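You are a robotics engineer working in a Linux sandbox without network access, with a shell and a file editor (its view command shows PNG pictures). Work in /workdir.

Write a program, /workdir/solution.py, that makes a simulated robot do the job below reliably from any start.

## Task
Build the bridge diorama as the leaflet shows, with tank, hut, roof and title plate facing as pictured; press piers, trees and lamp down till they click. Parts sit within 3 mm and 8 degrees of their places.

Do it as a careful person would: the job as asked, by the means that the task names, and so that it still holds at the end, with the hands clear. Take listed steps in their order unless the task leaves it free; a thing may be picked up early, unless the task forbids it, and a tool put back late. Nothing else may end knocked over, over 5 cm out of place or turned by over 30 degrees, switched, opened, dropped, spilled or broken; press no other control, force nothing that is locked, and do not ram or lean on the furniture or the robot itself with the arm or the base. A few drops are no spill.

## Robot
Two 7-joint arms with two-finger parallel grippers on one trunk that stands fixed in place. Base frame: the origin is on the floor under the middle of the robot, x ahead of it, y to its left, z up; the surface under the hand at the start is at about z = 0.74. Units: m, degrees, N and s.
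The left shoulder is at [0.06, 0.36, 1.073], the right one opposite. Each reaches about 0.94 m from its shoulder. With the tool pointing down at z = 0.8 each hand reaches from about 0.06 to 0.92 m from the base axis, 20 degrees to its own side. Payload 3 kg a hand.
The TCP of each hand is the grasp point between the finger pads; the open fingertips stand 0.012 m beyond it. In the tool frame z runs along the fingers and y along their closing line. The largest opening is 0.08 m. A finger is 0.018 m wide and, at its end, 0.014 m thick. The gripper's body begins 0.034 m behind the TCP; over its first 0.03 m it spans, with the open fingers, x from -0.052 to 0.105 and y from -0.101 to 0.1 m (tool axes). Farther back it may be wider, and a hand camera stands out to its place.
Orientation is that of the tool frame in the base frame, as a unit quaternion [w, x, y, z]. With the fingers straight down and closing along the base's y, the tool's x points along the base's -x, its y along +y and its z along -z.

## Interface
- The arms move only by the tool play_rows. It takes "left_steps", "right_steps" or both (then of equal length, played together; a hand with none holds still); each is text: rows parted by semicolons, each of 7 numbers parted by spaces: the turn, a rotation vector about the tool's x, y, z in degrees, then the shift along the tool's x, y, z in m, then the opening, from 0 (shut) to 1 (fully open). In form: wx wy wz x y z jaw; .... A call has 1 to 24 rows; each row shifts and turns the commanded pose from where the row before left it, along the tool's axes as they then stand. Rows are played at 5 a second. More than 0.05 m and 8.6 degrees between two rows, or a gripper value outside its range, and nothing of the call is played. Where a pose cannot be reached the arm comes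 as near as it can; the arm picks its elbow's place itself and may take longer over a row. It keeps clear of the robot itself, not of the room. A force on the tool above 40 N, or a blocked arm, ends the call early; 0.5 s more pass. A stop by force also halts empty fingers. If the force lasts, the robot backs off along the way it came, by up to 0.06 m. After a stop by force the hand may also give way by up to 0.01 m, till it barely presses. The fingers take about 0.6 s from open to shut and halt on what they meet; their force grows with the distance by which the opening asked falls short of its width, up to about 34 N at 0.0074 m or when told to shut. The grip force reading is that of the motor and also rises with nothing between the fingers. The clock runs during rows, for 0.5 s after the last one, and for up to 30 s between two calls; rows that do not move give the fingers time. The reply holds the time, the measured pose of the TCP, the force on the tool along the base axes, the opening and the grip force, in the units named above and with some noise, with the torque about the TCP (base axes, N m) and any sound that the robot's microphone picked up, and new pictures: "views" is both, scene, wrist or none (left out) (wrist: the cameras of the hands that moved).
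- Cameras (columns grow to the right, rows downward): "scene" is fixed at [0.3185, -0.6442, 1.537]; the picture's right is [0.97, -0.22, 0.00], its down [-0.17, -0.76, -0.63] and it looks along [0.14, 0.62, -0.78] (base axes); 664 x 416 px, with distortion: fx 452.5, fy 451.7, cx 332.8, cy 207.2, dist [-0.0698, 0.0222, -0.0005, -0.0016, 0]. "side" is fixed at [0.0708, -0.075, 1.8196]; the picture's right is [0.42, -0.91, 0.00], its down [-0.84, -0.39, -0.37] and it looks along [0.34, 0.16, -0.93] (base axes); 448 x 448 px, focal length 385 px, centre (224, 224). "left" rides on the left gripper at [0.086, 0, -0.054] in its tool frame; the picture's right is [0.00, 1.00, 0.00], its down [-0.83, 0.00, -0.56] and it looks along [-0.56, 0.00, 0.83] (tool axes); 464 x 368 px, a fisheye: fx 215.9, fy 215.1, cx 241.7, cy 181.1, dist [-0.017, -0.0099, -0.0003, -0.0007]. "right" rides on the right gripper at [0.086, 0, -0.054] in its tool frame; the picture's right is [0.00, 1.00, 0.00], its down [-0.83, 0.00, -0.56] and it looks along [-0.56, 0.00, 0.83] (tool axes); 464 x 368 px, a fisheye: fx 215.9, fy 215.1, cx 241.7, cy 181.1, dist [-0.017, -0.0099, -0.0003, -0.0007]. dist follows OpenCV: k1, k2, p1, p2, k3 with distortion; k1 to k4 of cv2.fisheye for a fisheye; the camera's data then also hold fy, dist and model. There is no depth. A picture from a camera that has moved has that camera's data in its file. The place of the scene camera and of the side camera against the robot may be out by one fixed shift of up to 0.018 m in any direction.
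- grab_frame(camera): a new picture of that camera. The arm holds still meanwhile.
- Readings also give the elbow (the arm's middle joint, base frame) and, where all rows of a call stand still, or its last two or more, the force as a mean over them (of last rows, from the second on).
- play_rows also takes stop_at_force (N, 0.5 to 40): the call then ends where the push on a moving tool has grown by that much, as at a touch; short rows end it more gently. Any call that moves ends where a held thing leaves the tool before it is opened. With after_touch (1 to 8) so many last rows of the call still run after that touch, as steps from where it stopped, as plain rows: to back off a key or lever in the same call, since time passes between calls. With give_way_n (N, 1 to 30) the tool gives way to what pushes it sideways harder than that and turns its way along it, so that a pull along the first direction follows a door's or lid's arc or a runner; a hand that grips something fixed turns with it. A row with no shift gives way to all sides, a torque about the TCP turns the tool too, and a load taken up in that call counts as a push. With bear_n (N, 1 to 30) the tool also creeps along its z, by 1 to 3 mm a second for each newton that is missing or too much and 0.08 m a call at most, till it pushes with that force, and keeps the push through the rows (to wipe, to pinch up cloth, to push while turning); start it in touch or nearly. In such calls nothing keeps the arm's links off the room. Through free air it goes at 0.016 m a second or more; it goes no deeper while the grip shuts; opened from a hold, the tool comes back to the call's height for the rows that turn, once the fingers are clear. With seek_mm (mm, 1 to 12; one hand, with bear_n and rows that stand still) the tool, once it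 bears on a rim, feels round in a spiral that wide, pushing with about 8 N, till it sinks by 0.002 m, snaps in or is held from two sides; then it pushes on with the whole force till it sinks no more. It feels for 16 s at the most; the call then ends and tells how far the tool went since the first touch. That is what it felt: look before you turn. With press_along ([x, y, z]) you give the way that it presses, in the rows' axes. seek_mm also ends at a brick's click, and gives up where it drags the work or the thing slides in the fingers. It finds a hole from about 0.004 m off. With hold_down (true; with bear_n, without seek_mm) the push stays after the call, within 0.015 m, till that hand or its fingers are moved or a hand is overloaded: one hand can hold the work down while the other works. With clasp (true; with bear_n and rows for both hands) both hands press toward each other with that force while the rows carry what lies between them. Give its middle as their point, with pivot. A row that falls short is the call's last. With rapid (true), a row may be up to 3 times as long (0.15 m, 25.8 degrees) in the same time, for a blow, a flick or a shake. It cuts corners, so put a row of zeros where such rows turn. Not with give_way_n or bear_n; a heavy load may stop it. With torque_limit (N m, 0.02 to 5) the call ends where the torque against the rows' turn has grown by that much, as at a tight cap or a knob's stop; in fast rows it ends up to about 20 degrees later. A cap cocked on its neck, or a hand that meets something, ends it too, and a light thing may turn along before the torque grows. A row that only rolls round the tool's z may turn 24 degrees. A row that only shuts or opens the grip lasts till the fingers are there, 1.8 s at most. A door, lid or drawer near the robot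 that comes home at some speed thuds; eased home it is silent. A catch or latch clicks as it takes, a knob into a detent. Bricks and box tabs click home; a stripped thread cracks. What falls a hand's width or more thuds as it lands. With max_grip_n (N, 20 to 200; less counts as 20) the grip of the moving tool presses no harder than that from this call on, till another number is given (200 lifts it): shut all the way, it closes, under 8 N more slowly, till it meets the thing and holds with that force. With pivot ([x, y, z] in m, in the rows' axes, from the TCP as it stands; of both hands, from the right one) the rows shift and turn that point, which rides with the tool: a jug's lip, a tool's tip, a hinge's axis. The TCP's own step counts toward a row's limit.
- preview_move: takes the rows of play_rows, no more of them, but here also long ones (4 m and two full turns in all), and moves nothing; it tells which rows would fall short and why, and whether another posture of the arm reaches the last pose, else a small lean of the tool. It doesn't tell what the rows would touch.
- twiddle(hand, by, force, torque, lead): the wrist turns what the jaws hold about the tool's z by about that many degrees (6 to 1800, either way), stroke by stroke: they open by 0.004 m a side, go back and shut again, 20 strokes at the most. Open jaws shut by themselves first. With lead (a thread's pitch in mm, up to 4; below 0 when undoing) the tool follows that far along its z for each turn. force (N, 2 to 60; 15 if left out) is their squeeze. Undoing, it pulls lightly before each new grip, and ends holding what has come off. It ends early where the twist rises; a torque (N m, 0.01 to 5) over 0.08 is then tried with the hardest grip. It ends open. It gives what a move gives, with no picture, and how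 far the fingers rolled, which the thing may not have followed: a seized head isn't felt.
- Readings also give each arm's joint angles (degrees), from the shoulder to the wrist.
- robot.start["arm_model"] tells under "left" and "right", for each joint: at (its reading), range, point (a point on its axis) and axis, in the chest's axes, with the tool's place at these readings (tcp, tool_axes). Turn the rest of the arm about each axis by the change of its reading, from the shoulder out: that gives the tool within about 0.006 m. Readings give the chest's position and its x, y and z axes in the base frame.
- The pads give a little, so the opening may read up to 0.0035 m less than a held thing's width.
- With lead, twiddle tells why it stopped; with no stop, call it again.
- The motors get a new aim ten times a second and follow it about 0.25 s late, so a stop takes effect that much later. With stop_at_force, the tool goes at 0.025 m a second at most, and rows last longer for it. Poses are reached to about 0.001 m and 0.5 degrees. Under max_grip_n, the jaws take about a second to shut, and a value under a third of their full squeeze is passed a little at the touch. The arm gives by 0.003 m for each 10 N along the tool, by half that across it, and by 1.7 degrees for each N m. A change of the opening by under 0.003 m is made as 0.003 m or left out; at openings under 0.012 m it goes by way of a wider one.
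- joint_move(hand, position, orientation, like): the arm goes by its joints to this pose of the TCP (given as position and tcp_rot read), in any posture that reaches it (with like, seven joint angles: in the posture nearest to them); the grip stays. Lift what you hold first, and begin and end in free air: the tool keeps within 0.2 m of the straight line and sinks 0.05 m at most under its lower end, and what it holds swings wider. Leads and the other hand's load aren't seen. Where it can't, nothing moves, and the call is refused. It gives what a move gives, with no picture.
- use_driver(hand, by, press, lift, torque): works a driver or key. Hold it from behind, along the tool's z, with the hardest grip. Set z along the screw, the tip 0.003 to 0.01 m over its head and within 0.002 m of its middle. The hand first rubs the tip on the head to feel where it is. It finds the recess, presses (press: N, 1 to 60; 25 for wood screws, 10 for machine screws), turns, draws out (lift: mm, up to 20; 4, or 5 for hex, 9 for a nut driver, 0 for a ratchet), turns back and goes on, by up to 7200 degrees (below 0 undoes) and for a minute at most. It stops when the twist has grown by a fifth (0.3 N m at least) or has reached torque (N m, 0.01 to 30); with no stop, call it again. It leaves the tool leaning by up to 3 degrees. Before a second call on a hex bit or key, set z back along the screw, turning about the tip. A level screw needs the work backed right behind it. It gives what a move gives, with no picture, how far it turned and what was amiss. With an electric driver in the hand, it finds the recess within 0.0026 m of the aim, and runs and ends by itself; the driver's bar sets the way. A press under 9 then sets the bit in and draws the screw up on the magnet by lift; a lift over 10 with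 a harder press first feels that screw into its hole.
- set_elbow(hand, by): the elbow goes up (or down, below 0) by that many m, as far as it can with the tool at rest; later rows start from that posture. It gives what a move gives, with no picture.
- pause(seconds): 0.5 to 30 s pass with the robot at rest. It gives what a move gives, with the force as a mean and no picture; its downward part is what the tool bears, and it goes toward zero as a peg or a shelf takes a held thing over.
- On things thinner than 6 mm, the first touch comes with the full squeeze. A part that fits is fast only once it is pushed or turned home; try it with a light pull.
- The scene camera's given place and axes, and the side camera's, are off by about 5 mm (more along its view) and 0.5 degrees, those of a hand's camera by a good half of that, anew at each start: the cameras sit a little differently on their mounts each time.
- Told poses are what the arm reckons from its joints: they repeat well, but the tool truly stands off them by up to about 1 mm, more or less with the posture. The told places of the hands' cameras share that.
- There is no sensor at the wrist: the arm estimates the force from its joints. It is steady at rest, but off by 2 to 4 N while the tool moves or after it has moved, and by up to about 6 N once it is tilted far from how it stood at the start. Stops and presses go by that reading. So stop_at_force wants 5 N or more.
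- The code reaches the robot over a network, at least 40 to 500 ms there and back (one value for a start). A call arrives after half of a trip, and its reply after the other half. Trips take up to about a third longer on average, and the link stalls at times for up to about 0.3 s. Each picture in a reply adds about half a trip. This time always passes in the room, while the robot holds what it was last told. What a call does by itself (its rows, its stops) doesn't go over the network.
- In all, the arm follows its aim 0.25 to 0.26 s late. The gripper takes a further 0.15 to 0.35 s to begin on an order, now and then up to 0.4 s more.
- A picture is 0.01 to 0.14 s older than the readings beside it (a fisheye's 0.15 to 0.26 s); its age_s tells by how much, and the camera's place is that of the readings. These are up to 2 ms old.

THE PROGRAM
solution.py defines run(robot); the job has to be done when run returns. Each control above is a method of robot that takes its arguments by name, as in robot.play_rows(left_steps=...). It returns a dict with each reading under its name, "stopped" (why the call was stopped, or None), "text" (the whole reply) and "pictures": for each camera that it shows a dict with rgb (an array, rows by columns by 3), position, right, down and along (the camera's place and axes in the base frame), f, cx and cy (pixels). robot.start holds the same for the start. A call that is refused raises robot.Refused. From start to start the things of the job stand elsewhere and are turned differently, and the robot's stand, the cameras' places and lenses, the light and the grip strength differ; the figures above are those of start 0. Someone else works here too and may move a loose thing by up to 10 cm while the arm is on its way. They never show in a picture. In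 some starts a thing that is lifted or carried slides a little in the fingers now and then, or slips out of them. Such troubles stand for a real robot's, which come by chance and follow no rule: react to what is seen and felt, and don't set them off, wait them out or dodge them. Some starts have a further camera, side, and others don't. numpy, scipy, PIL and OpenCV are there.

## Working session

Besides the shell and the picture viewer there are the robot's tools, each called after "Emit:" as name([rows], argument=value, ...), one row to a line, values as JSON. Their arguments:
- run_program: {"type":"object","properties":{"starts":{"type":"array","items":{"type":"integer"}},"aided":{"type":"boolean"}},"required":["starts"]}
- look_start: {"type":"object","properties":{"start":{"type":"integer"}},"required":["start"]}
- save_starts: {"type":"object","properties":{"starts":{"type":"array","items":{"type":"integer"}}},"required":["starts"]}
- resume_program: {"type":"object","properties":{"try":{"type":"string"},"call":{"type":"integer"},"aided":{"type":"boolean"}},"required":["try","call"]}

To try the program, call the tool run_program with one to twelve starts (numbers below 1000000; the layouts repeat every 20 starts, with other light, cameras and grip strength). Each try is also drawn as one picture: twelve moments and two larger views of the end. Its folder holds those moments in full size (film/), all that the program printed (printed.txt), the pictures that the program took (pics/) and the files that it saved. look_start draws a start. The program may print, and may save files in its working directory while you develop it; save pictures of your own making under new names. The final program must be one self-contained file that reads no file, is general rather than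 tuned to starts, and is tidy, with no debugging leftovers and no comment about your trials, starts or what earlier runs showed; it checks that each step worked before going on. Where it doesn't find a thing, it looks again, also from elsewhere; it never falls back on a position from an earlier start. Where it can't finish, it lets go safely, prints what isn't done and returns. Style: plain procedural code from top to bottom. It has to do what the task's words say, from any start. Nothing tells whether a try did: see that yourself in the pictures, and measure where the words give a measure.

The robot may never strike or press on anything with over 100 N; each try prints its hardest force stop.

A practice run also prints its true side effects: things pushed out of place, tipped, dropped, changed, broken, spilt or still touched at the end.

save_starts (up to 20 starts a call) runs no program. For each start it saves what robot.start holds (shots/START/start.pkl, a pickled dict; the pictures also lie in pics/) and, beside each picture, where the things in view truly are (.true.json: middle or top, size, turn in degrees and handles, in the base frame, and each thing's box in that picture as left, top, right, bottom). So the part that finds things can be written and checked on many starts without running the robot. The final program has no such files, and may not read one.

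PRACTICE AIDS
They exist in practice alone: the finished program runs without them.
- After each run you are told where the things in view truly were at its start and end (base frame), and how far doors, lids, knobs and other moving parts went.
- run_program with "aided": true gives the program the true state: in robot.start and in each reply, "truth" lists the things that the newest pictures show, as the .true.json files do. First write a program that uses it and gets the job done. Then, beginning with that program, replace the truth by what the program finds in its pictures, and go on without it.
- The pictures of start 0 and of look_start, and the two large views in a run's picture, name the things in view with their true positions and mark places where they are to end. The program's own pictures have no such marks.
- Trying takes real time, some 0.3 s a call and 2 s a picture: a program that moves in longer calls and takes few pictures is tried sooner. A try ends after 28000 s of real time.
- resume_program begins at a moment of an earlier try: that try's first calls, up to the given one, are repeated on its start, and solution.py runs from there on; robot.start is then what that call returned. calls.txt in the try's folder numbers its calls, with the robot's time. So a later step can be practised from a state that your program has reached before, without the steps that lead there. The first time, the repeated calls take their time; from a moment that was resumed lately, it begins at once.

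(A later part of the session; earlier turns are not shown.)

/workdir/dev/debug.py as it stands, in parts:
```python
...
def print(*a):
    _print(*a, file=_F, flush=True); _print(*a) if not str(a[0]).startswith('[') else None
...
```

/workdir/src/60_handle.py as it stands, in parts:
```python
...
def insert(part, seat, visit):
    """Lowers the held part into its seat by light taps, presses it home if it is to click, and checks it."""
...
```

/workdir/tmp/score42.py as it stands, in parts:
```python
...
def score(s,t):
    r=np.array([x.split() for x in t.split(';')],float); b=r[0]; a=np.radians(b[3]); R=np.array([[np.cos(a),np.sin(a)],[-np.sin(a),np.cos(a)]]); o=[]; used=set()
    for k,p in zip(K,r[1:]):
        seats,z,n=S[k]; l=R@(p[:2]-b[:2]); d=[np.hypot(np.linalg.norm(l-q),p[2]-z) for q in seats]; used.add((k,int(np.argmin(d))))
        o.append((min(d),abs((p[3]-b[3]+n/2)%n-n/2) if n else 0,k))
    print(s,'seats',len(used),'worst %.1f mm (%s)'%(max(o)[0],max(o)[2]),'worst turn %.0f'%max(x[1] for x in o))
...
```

```bash
cd /workdir; cat > tmp/score62.py <<'E'
import sys; sys.path.insert(0,'/workdir/tmp')
from score42 import score
D={
170:"411 51 765 -90;448 51 791 -90;375 51 791 90;411 51 780 90;468 -70 799 -90;468 -70 820 -90;339 50 763 -90;411 42 798 -90;411 91 767 90;355 159 822 -132;411 11 767 90;469 172 822 0;365 -51 816 -30",
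171:"449 228 765 109;483 239 791 -71;415 216 791 109;450 227 780 -72;357 324 799 109;357 324 820 109;517 251 763 109;447 235 798 108;462 190 767 109;433 94 822 -12;437 266 767 109;537 143 822 -1;461 339 816 5",
172:"502 133 765 92;466 132 791 -89;538 135 791 92;503 133 780 91;442 252 799 91;442 252 820 92;574 135 763 91;502 141 798 92;503 94 767 92;447 10 822 -28;501 173 767 92;561 27 822 44;545 237 816 1",
173:"448 222 765 -107;414 232 791 73;483 211 791 73;448 222 780 73;469 91 799 -106;468 91 820 74;379 243 763 -107;446 215 798 -107;459 260 767 73;425 341 822 -137;437 184 767 -106;538 322 822 115;375 137 816 16",
174:"486 5 765 -89;450 4 791 92;523 6 791 91;487 5 780 -89;546 -114 799 -89;546 -114 820 91;414 4 763 -89;488 -3 798 -89;487 -35 767 -89;542 129 822 106;486 45 767 -89;428 112 822 168;443 -98 816 151",
175:"430 120 765 -97;465 116 791 -96;394 124 791 -97;430 120 780 -97;473 -5 799 -97;473 -5 820 83;358 129 763 -96;430 113 798 -97;434 160 767 -96;501 235 822 -96;425 80 767 -96;387 234 822 -7;373 24 816 -28",
176:"411 100 765 -90;447 100 791 90;375 99 791 90;411 100 780 90;468 -20 799 -90;468 -20 820 -90;339 100 763 -90;411 92 798 -90;411 140 767 90;355 208 822 13;411 60 767 -90;469 222 822 0;365 -2 816 -150",
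177:"446 190 765 -85;410 187 791 95;482 193 791 95;445 191 780 -85;514 75 799 -85;514 75 820 95;374 184 763 -85;447 183 798 -85;449 150 767 -85;380 293 822 18;442 230 767 95;492 317 822 6;409 84 816 -15",
178:"563 102 765 -86;599 105 791 94;528 100 791 94;564 102 780 -86;628 -14 799 -86;627 -14 820 94;492 98 763 -87;564 95 798 -87;566 63 767 94;501 207 822 75;561 142 767 -86;614 228 822 -133;524 -2 816 -24",
179:"645 87 765 -91;681 86 791 89;609 88 791 -91;645 87 780 89;700 -34 799 -91;700 -34 820 89;573 89 763 -90;645 81 798 -91;644 47 767 89;590 196 822 111;645 127 767 89;704 209 822 134;598 -14 816 147"}
for s,t in D.items(): score(s,t)
E
python3 tmp/score62.py | tail -12; cat tmp/score42.py | head -24; ls runs/062_start170 runs/062_start170/film; grep -n "SYMMETRY =" -A3 src/*.py; grep -n "LOOKALIKES =" -A4 src/*.py; grep -n "^STEPS" -A6 src/*.py
```

```text
170 seats 12 worst 2.0 mm (tank) worst turn 0
171 seats 12 worst 1.8 mm (lamp) worst turn 1
172 seats 12 worst 1.6 mm (tree) worst turn 1
173 seats 12 worst 1.6 mm (hut) worst turn 1
174 seats 12 worst 2.1 mm (tank) worst turn 1
175 seats 12 worst 1.7 mm (tree) worst turn 1
176 seats 12 worst 1.0 mm (tank) worst turn 0
177 seats 12 worst 1.4 mm (deck) worst turn 0
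178 seats 12 worst 1.8 mm (tree) worst turn 1
179 seats 12 worst 1.5 mm (tree) worst turn 1
import numpy as np,sys
D={
120:"466 149 765 -93;502 148 791 87;431 151 791 87;467 149 780 87;518 27 799 -92;518 28 820 -92;394 152 763 -93;466 142 798 -93;468 189 767 88;530 269 822 14;464 109 767 -92;415 260 822 27;416 50 816 48",
121:"578 83 765 8;573 119 791 8;583 48 791 -172;578 84 780 -172;688 157 799 8;688 156 820 -172;588 12 763 8;585 84 798 8;617 89 767 8;479 13 822 38;538 78 767 8;449 124 822 38;685 52 816 29",
122:"561 150 765 -90;597 150 791 -90;525 150 791 90;561 149 780 90;618 30 799 -90;619 30 820 -90;489 150 763 -90;562 141 798 -90;561 190 767 -90;505 258 822 13;561 110 767 -90;619 272 822 130;515 48 816 73",
123:"388 58 765 -87;353 56 791 -87;425 60 791 93;389 58 780 92;451 -59 799 -87;451 -59 820 -87;317 55 763 -87;389 51 798 -87;390 18 767 93;327 163 822 -117;387 98 767 -87;441 183 822 -147;347 -46 816 104",
124:"575 97 765 91;538 96 791 91;611 98 791 -89;574 97 780 -89;515 216 799 91;515 216 820 91;646 99 763 91;573 105 798 91;574 137 767 -89;519 -26 822 -29;576 57 767 -89;633 -10 822 -59;618 200 816 -108",
125:"609 101 765 -90;645 101 791 90;573 101 791 -90;609 101 780 -90;666 -19 799 -90;666 -19 820 -90;537 101 763 -90;610 94 798 -90;609 141 767 90;667 223 822 60;609 61 767 -90;553 209 822 44;563 -1 816 37",
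126:"376 144 765 91;412 145 791 -89;341 144 791 -89;376 144 780 -90;317 264 799 91;318 264 820 91;448 145 763 91;376 152 798 91;377 104 767 -89;434 37 822 -14;376 184 767 91;320 21 822 -149;421 247 816 170",
127:"466 115 765 -90;431 115 791 90;503 116 791 -90;467 116 780 -90;523 -5 799 -90;523 -5 820 90;394 116 763 -90;466 108 798 -90;466 75 767 90;410 224 822 -105;466 155 767 90;524 237 822 60;420 14 816 -87",
128:"529 13 765 -107;495 24 791 -107;564 2 791 72;529 13 780 73;548 -118 799 -107;549 -118 820 73;460 35 763 -107;527 6 798 -107;541 51 767 73;621 112 822 132;517 -25 767 73;508 133 822 -137;455 -71 816 -76",
129:"589 44 765 89;553 45 791 -91;624 43 791 -92;588 44 780 89;534 165 799 89;534 165 820 -91;661 43 763 89;589 51 798 89;589 84 767 89;528 -77 822 -130;588 4 767 89;642 -65 822 -99;637 145 816 -19"}
K="truss truss deck hut roof plate tank pier tree pier tree lamp".split()
S=dict(pier=([(-40,0),(40,0)],767,180),deck=([(0,0)],780,180),tank=([(7,0)],798,360),truss=([(0,36),(0,-36)],791,180),plate=([(0,-72)],763,360),hut=([(120,57)],799,360),roof=([(120,57)],820,180),lamp=([(102,-46)],816,0),tree=([(-108,-56),(-122,58)],822,0))
def score(s,t):
    r=np.array([x.split() for x in t.split(';')],float); b=r[0]; a=np.radians(b[3]); R=np.array([[np.cos(a),np.sin(a)],[-np.sin(a),np.cos(a)]]); o=[]; used=set()
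    for k,p in zip(K,r[1:]):
        seats,z,n=S[k]; l=R@(p[:2]-b[:2]); d=[np.hypot(np.linalg.norm(l-q),p[2]-z) for q in seats]; used.add((k,int(np.argmin(d))))
        o.append((min(d),abs((p[3]-b[3]+n/2)%n-n/2) if n else 0,k))
    print(s,'seats',len(used),'worst %.1f mm (%s)'%(max(o)[0],max(o)[2]),'worst turn %.0f'%max(x[1] for x in o))
if __name__=='__main__':
    for s,t in D.items(): score(s,t)
runs/062_start170:
calls.txt
film
film.png
pics
printed.txt
solution.py

runs/062_start170/film:
00_0s.png
01_40s.png
02_61s.png
03_121s.png
04_177s.png
05_245s.png
06_305s.png
07_434s.png
08_599s.png
09_778s.png
10_864s.png
11_996s.png
src/20_models.py:104:SYMMETRY = {"pier": 2, "deck": 2, "truss": 2, "roof": 2, "tree": 12, "lamp": 12}
src/20_models.py-105-LOOKALIKES = {"hut": [turn("z", 90), turn("z", 180), turn("z", 270)], "plate": [turn("z", 180)],
src/20_models.py-106-              "tank": [shift(-29) @ turn("z", 180)], "pier": [shift(z=20) @ turn("x", 180)]}
src/20_models.py-107-# Further turns about its middle that leave a part nearly the same, and may have happened if it fell.
src/20_models.py:105:LOOKALIKES = {"hut": [turn("z", 90), turn("z", 180), turn("z", 270)], "plate": [turn("z", 180)],
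src/20_models.py-106-              "tank": [shift(-29) @ turn("z", 180)], "pier": [shift(z=20) @ turn("x", 180)]}
src/20_models.py-107-# Further turns about its middle that leave a part nearly the same, and may have happened if it fell.
src/20_models.py-108-TUMBLES = {"hut": [turn("x", 90), turn("x", 180), turn("x", 270), turn("y", 90), turn("y", 270)],
src/20_models.py-109-           "plate": [turn("x", angle) for angle in range(45, 360, 45)],
src/20_models.py:117:STEPS = [("pier", -40, 0, 14), ("pier", 40, 0, 14), ("deck", 0, 0, 34), ("tank", 7, 0, 42),
src/20_models.py-118-         ("truss", 0, 36, 34), ("truss", 0, -36, 34), ("plate", 0, -72, 13.8), ("hut", 120, 57, 42),
src/20_models.py-119-         ("roof", 120, 57, 69), ("lamp", 102, -46, 42), ("tree", -108, -56, 42), ("tree", -122, 58, 42)]
src/20_models.py-120-CLICKING = ("pier", "tree", "lamp")
src/20_models.py-121-# Parts that bear the next one, which could not sit right without them.
src/20_models.py-122-BEARING = ("deck", "hut")
src/20_models.py-123-# Parts with which the diorama grows tall enough to stand in the hand's way.
```

View /workdir/runs/062_start175/film.png

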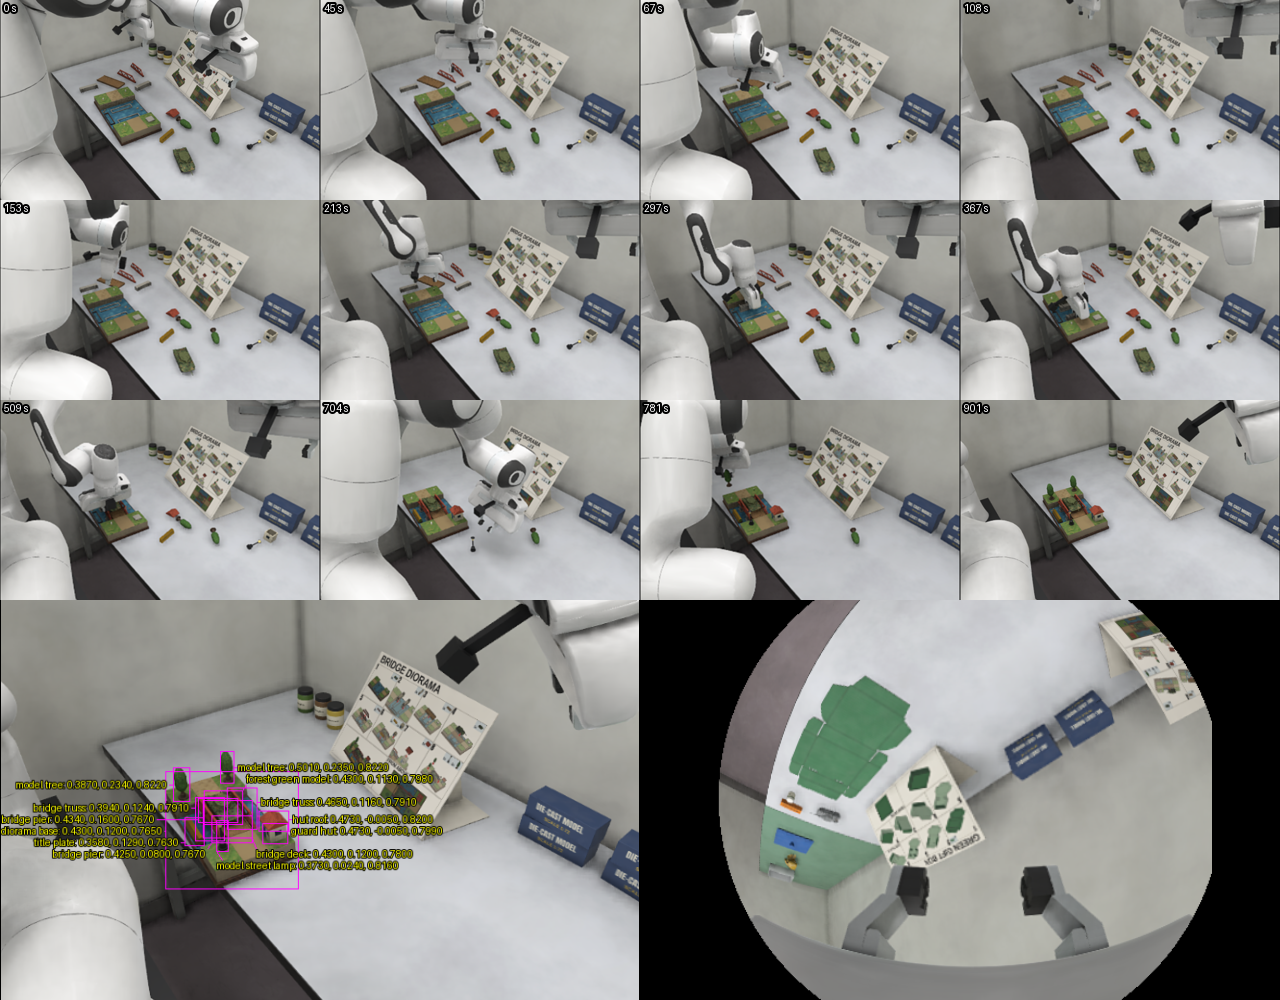

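```bash
cd /workdir; head -5 runs/062_start175/calls.txt | cut -c1-260; awk 'NR>20 && NR<75' runs/062_start175/calls.txt | cut -c1-110 | head -60; ls -d runs/*start{15,35,55,75,95,115,135,155} 2>/dev/null; grep -n '"roof"' src/20_models.py | cut -c1-200
python3 - <<'E'
from PIL import Image
import glob
ims=[]
for s in range(170,180):
    f=sorted(glob.glob(f'runs/062_start{s}/film/11_*.png'))[0]; im=Image.open(f).convert('RGB'); ims.append(im)
w,h=ims[0].size; print(w,h)
W=Image.new('RGB',(4*480,3*300))
for i,im in enumerate(ims): W.paste(im.resize((480,300)),((i%4)*480,(i//4)*300))
W.save('tmp/ends62.png')
E
```

```text
1 1.2 s play_rows
2 2.2 s play_rows
3 4.7 s joint_move
4 6.9 s joint_move
5 8.4 s play_rows
21 25.8 s play_rows
22 25.8 s grab_frame
23 27.3 s joint_move
24 28.1 s play_rows
25 28.2 s grab_frame
26 30.3 s joint_move
27 31.1 s play_rows
28 31.1 s grab_frame
29 44.5 s joint_move
30 46.8 s joint_move
31 49.0 s joint_move
32 49.8 s play_rows
33 49.9 s grab_frame
34 52.2 s joint_move
35 54.5 s joint_move
36 56.8 s joint_move
37 59.0 s joint_move
38 59.8 s play_rows
39 59.9 s grab_frame
40 61.0 s joint_move
41 61.8 s play_rows
42 61.8 s grab_frame
43 63.4 s joint_move
44 64.2 s play_rows
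45 64.3 s grab_frame
46 66.3 s joint_move
47 67.1 s play_rows
48 67.2 s grab_frame
49 69.3 s joint_move
50 70.1 s play_rows
51 70.1 s grab_frame
52 73.4 s joint_move
53 76.8 s joint_move
54 77.6 s play_rows
55 77.7 s grab_frame
56 79.0 s joint_move
57 79.8 s play_rows
58 79.9 s grab_frame
59 81.5 s joint_move
60 82.3 s play_rows
61 82.3 s grab_frame
62 84.2 s joint_move
63 85.0 s play_rows
64 85.1 s grab_frame
65 86.7 s joint_move
66 87.4 s play_rows
67 87.5 s grab_frame
68 89.6 s joint_move
69 90.3 s play_rows
70 90.4 s grab_frame
71 101.3 s joint_move
72 104.2 s joint_move
73 105.0 s play_rows
74 105.0 s grab_frame
runs/013_start15
runs/016_start15
runs/017_start35
runs/027_start55
runs/029_start75
runs/033_start95
runs/035_start115
runs/043_start135
runs/055_start155
82:    "roof": [("tile", prism("x", -21, 21, [(-22.2, 7), (22.2, 7), (22.2, 10), (0, 23.2), (-22.2, 10)])),
96:LOOKS = {"base": "grass road water soil", "leaflet": "ink", "deck": "wood", "tank": "olive barrel", "roof": "tile",
104:SYMMETRY = {"pier": 2, "deck": 2, "truss": 2, "roof": 2, "tree": 12, "lamp": 12}
119:         ("roof", 120, 57, 69), ("lamp", 102, -46, 42), ("tree", -108, -56, 42), ("tree", -122, 58, 42)]
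640 400
```

View /workdir/tmp/ends62.png

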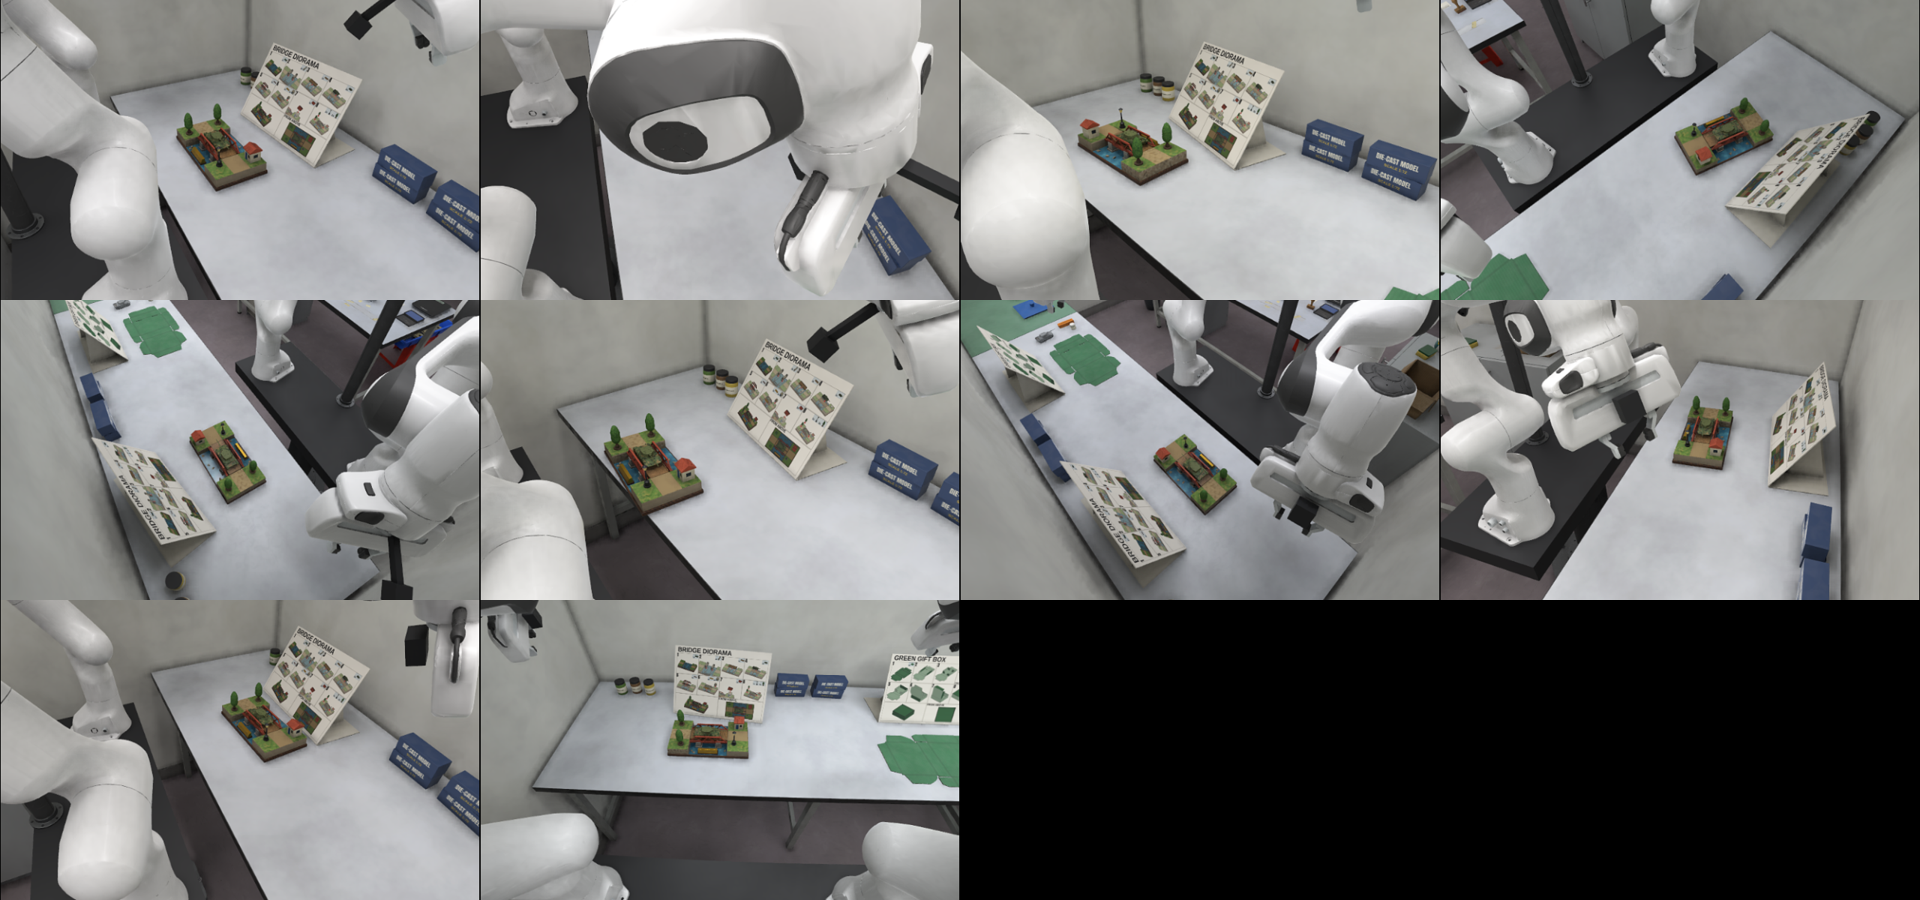

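```bash
cd /workdir; for d in runs/013_start15 runs/016_start15 runs/017_start35 runs/027_start55 runs/029_start75 runs/033_start95 runs/035_start115 runs/043_start135 runs/055_start155; do echo $d; grep -h -i "calibrated\|has been moved" $d/log.txt $d/printed.txt 2>/dev/null | head -3 | cut -c1-140; done; python3 tmp/seq.py runs/062_start175 59 91 4 2>&1 | tail -2 || true; ls runs/062_start175/pics | head -30 | tr '\n' ' '; cat tmp/seq.py | head -20
```

```text
runs/013_start15
runs/016_start15
runs/017_start35
runs/027_start55
[69 96s p20]   calibrated True est-true [-0.3 -0.1  0.5] yaw -0.3 tilt 0.0/0
runs/029_start75
[70 94s p20]   calibrated True est-true [-0.6  0.   0.5] yaw -0.3 tilt 0.0/0
runs/033_start95
[69 91s p20]   calibrated True est-true [-1.   0.1  0.5] yaw -0.2 tilt 0.0/0
runs/035_start115
runs/043_start135
runs/055_start155
                                                            ~~~~^^^^^^^^^^^^^^^^^^^^^^^^^
FileNotFoundError: [Errno 2] No such file or directory: 'runs/runs/062_start175/calls.txt'
000_left.json 000_left.png 000_right.json 000_right.png 000_scene.json 000_scene.png 000_side.json 000_side.png 007_left.json 007_left.png 010_left.json 010_left.png 014_left.json 014_left.png 017_left.json 017_left.png 022_right.json 022_right.png 026_right.json 026_right.png 029_right.json 029_right.png 033_right.json 033_right.png 040_right.json 040_right.png 047_right.json 047_right.png 050_right.json 050_right.png import sys,glob,json,cv2,numpy as np,re
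run,t0,t1=sys.argv[1],float(sys.argv[2]),float(sys.argv[3]); cols=int(sys.argv[4]) if len(sys.argv)>4 else 4
grabs=[(int(l.split()[0]),float(l.split()[1])) for l in open(f'runs/{run}/calls.txt') if 'grab_frame' in l]
fs=sorted([f for f in glob.glob(f'runs/{run}/pics/*.png') if not f.split('/')[-1].startswith('000')],key=lambda f:int(f.split('/')[-1].split('_')[0]))
assert len(fs)==len(grabs),(len(fs),len(grabs)); T=[]
for f,(c,t) in zip(fs,grabs):
    if t0<=t<=t1:
        p=json.load(open(f[:-4]+'.json')); print(c,t,f.split('/')[-1],np.round(p['position'],3),np.round(p['along'],2))
        im=cv2.imread(f)[:310,20:]; im=(255*(im/255)**.75).astype(np.uint8); cv2.putText(im,f"{c} {t:.0f}s {f.split('_')[-1][0]}",(4,18),0,.6,(0,255,255),2); T.append(im)
T+=[T[0]*0]*(-len(T)%cols); cv2.imwrite('tmp/seq.png',np.vstack([np.hstack(T[i:i+cols]) for i in range(0,len(T),cols)]))
```

```bash
cd /workdir; python3 tmp/seq.py 062_start175 59 91 4
```

```text
39 59.9 047_right.png [0.391 0.141 0.904] [ 0.37 -0.31 -0.87]
42 61.8 050_right.png [0.356 0.171 0.969] [ 0.37 -0.31 -0.87]
45 64.3 054_right.png [0.379 0.078 0.887] [ 0.68  0.   -0.73]
48 67.2 058_right.png [ 0.355 -0.014  0.97 ] [ 0.52  0.44 -0.73]
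51 70.1 061_right.png [ 0.48  -0.009  0.944] [-0.06  0.34 -0.94]
55 77.7 066_left.png [0.478 0.144 1.007] [-0.07 -0.39 -0.92]
58 79.9 070_left.png [0.449 0.176 0.904] [ 0.09 -0.48 -0.87]
61 82.3 073_left.png [0.356 0.172 0.97 ] [ 0.52 -0.44 -0.73]
64 85.1 077_left.png [0.38  0.08  0.889] [ 0.49  0.   -0.87]
67 87.5 080_left.png [0.416 0.039 1.007] [ 0.3   0.25 -0.92]
70 90.4 084_left.png [ 0.48  -0.007  0.945] [-0.06  0.34 -0.94]
```

View /workdir/tmp/seq.png

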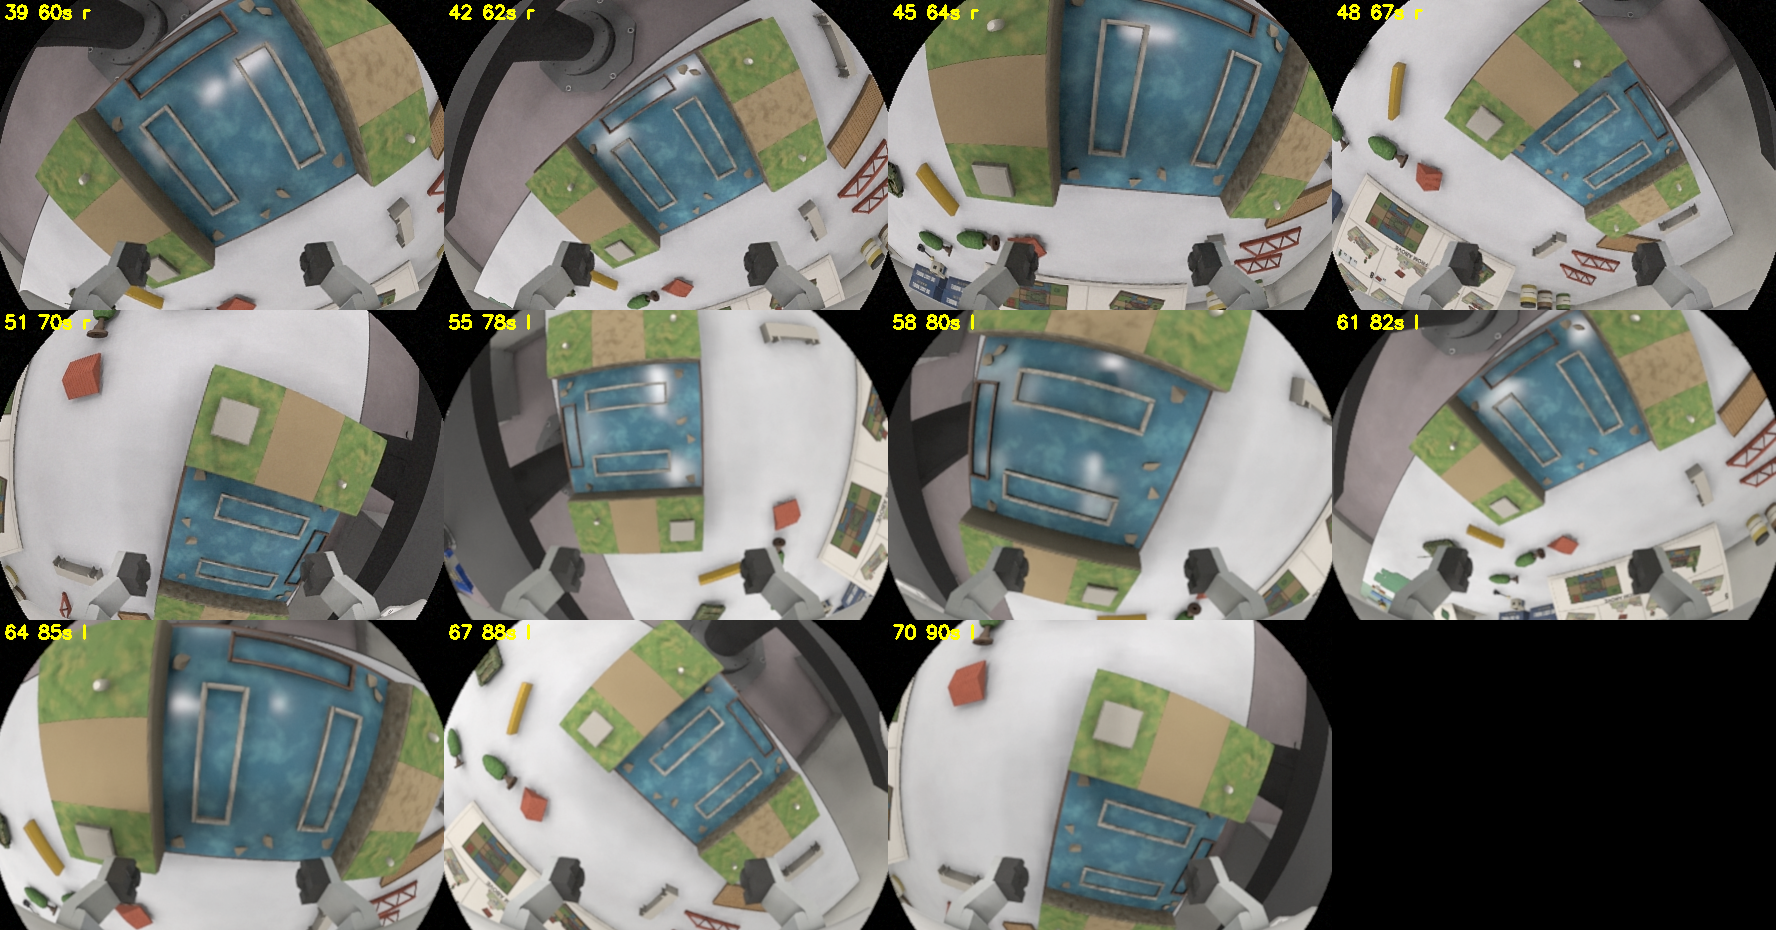

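```bash
cd /workdir; python3 tmp/seq.py 062_start175 20 61 3; python3 - <<'E'
from PIL import Image
import glob
fs=sorted(glob.glob('runs/062_start175/film/0[0-3]_*.png')); print(fs)
a=Image.open('tmp/seq.png'); W=Image.new('RGB',(1332,a.size[1]+2*400))
W.paste(a,(0,0))
for i,f in enumerate(fs): W.paste(Image.open(f).convert('RGB'),((i%2)*650,a.size[1]+(i//2)*400))
W.save('tmp/b175.png')
E
```

```text
19 22.9 022_right.png [ 0.372 -0.421  1.15 ] [ 0.07 -0.   -1.  ]
22 25.8 026_right.png [ 0.624 -0.421  1.128] [ 0.41 -0.   -0.91]
25 28.2 029_right.png [ 0.624 -0.101  1.128] [ 0.41 -0.   -0.91]
28 31.1 033_right.png [ 0.372 -0.101  1.199] [ 0.08  0.   -1.  ]
33 49.9 040_right.png [0.515 0.119 1.006] [-0.12 -0.1  -0.99]
39 59.9 047_right.png [0.391 0.141 0.904] [ 0.37 -0.31 -0.87]
['runs/062_start175/film/00_0s.png', 'runs/062_start175/film/01_45s.png', 'runs/062_start175/film/02_67s.png', 'runs/062_start175/film/03_108s.png']
```

View /workdir/tmp/b175.png

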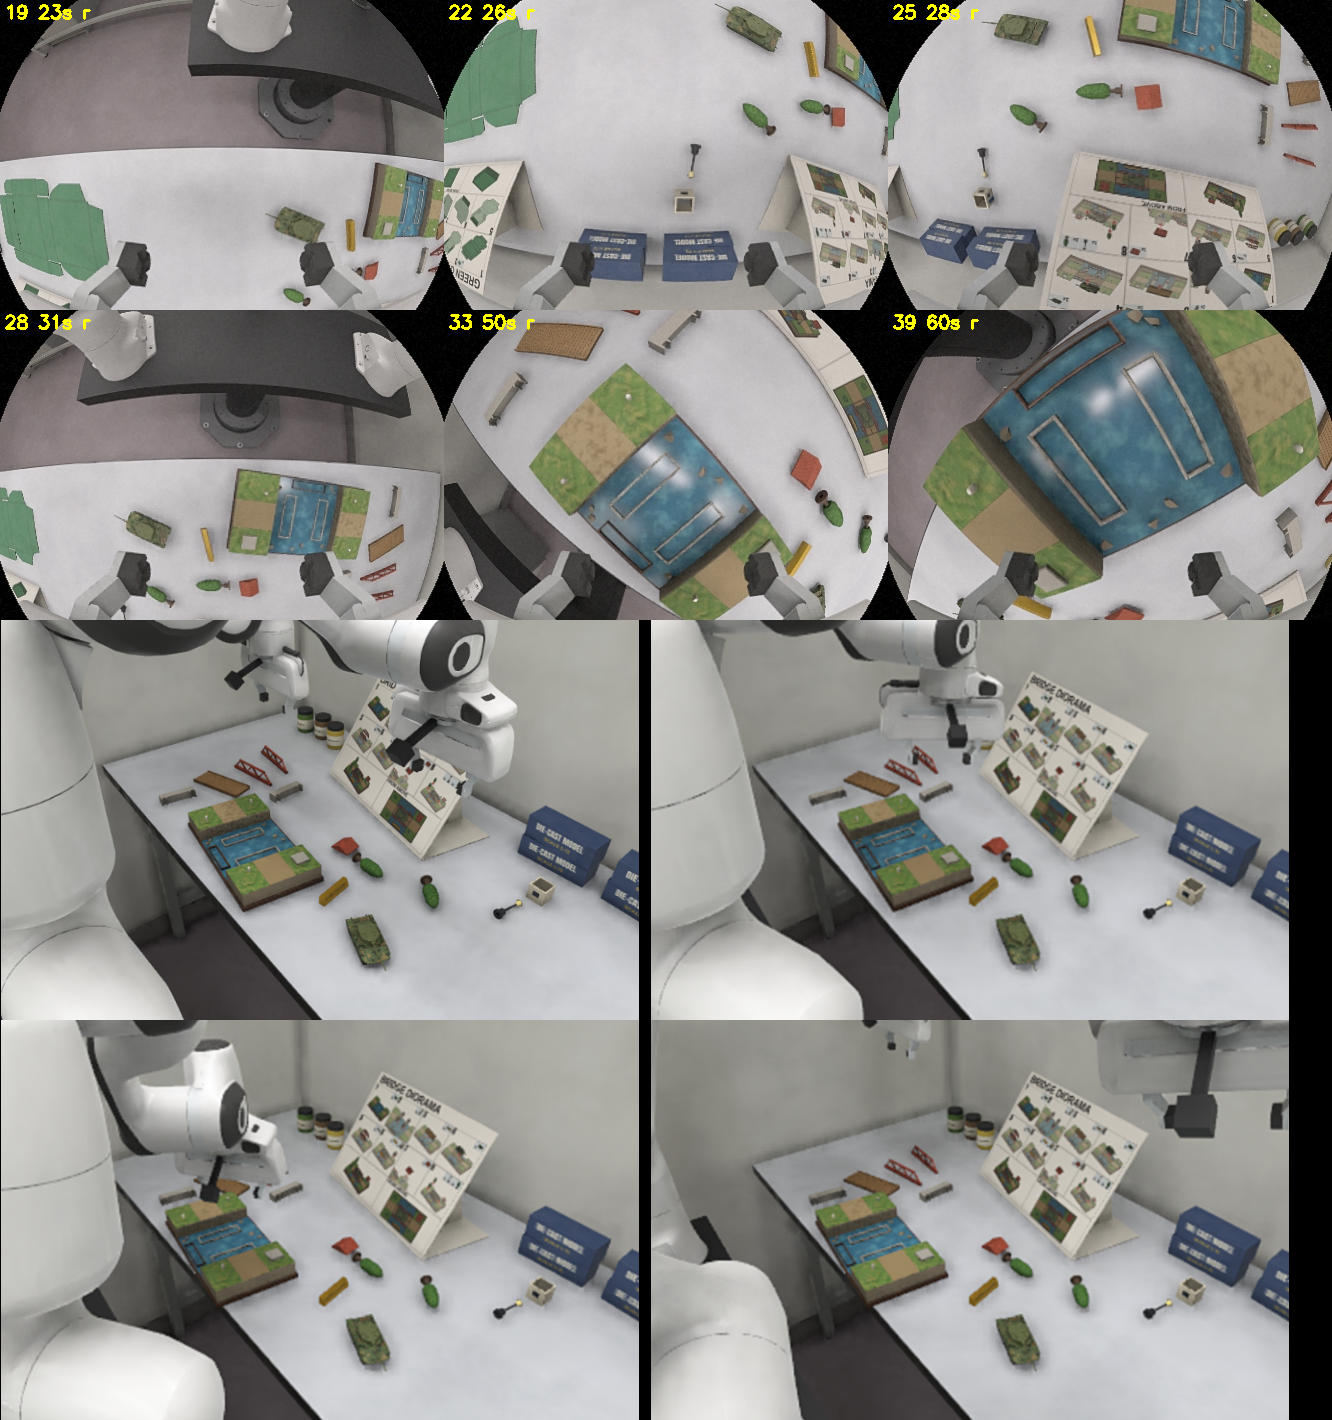

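```bash
cd /workdir; cmp solution.py runs/062_start170/solution.py && cmp solution.py tmp/final_v6.py && echo same; python3 -m py_compile solution.py && echo compiles; grep -c "print(" solution.py; grep -n "^import\|^from" solution.py; cat runs/062_start17*/printed.txt | grep -c slipped; grep -l slipped runs/062_start17*/printed.txt | wc -l
```

```text
same
compiles
3
2:import math
3:from itertools import product
4:from types import SimpleNamespace as Record
6:import cv2
7:import numpy as np
8:from scipy import ndimage
9:from scipy.sparse.csgraph import dijkstra
10:from scipy.spatial import ConvexHull, cKDTree
11:from scipy.spatial.transform import Rotation
9
5
```

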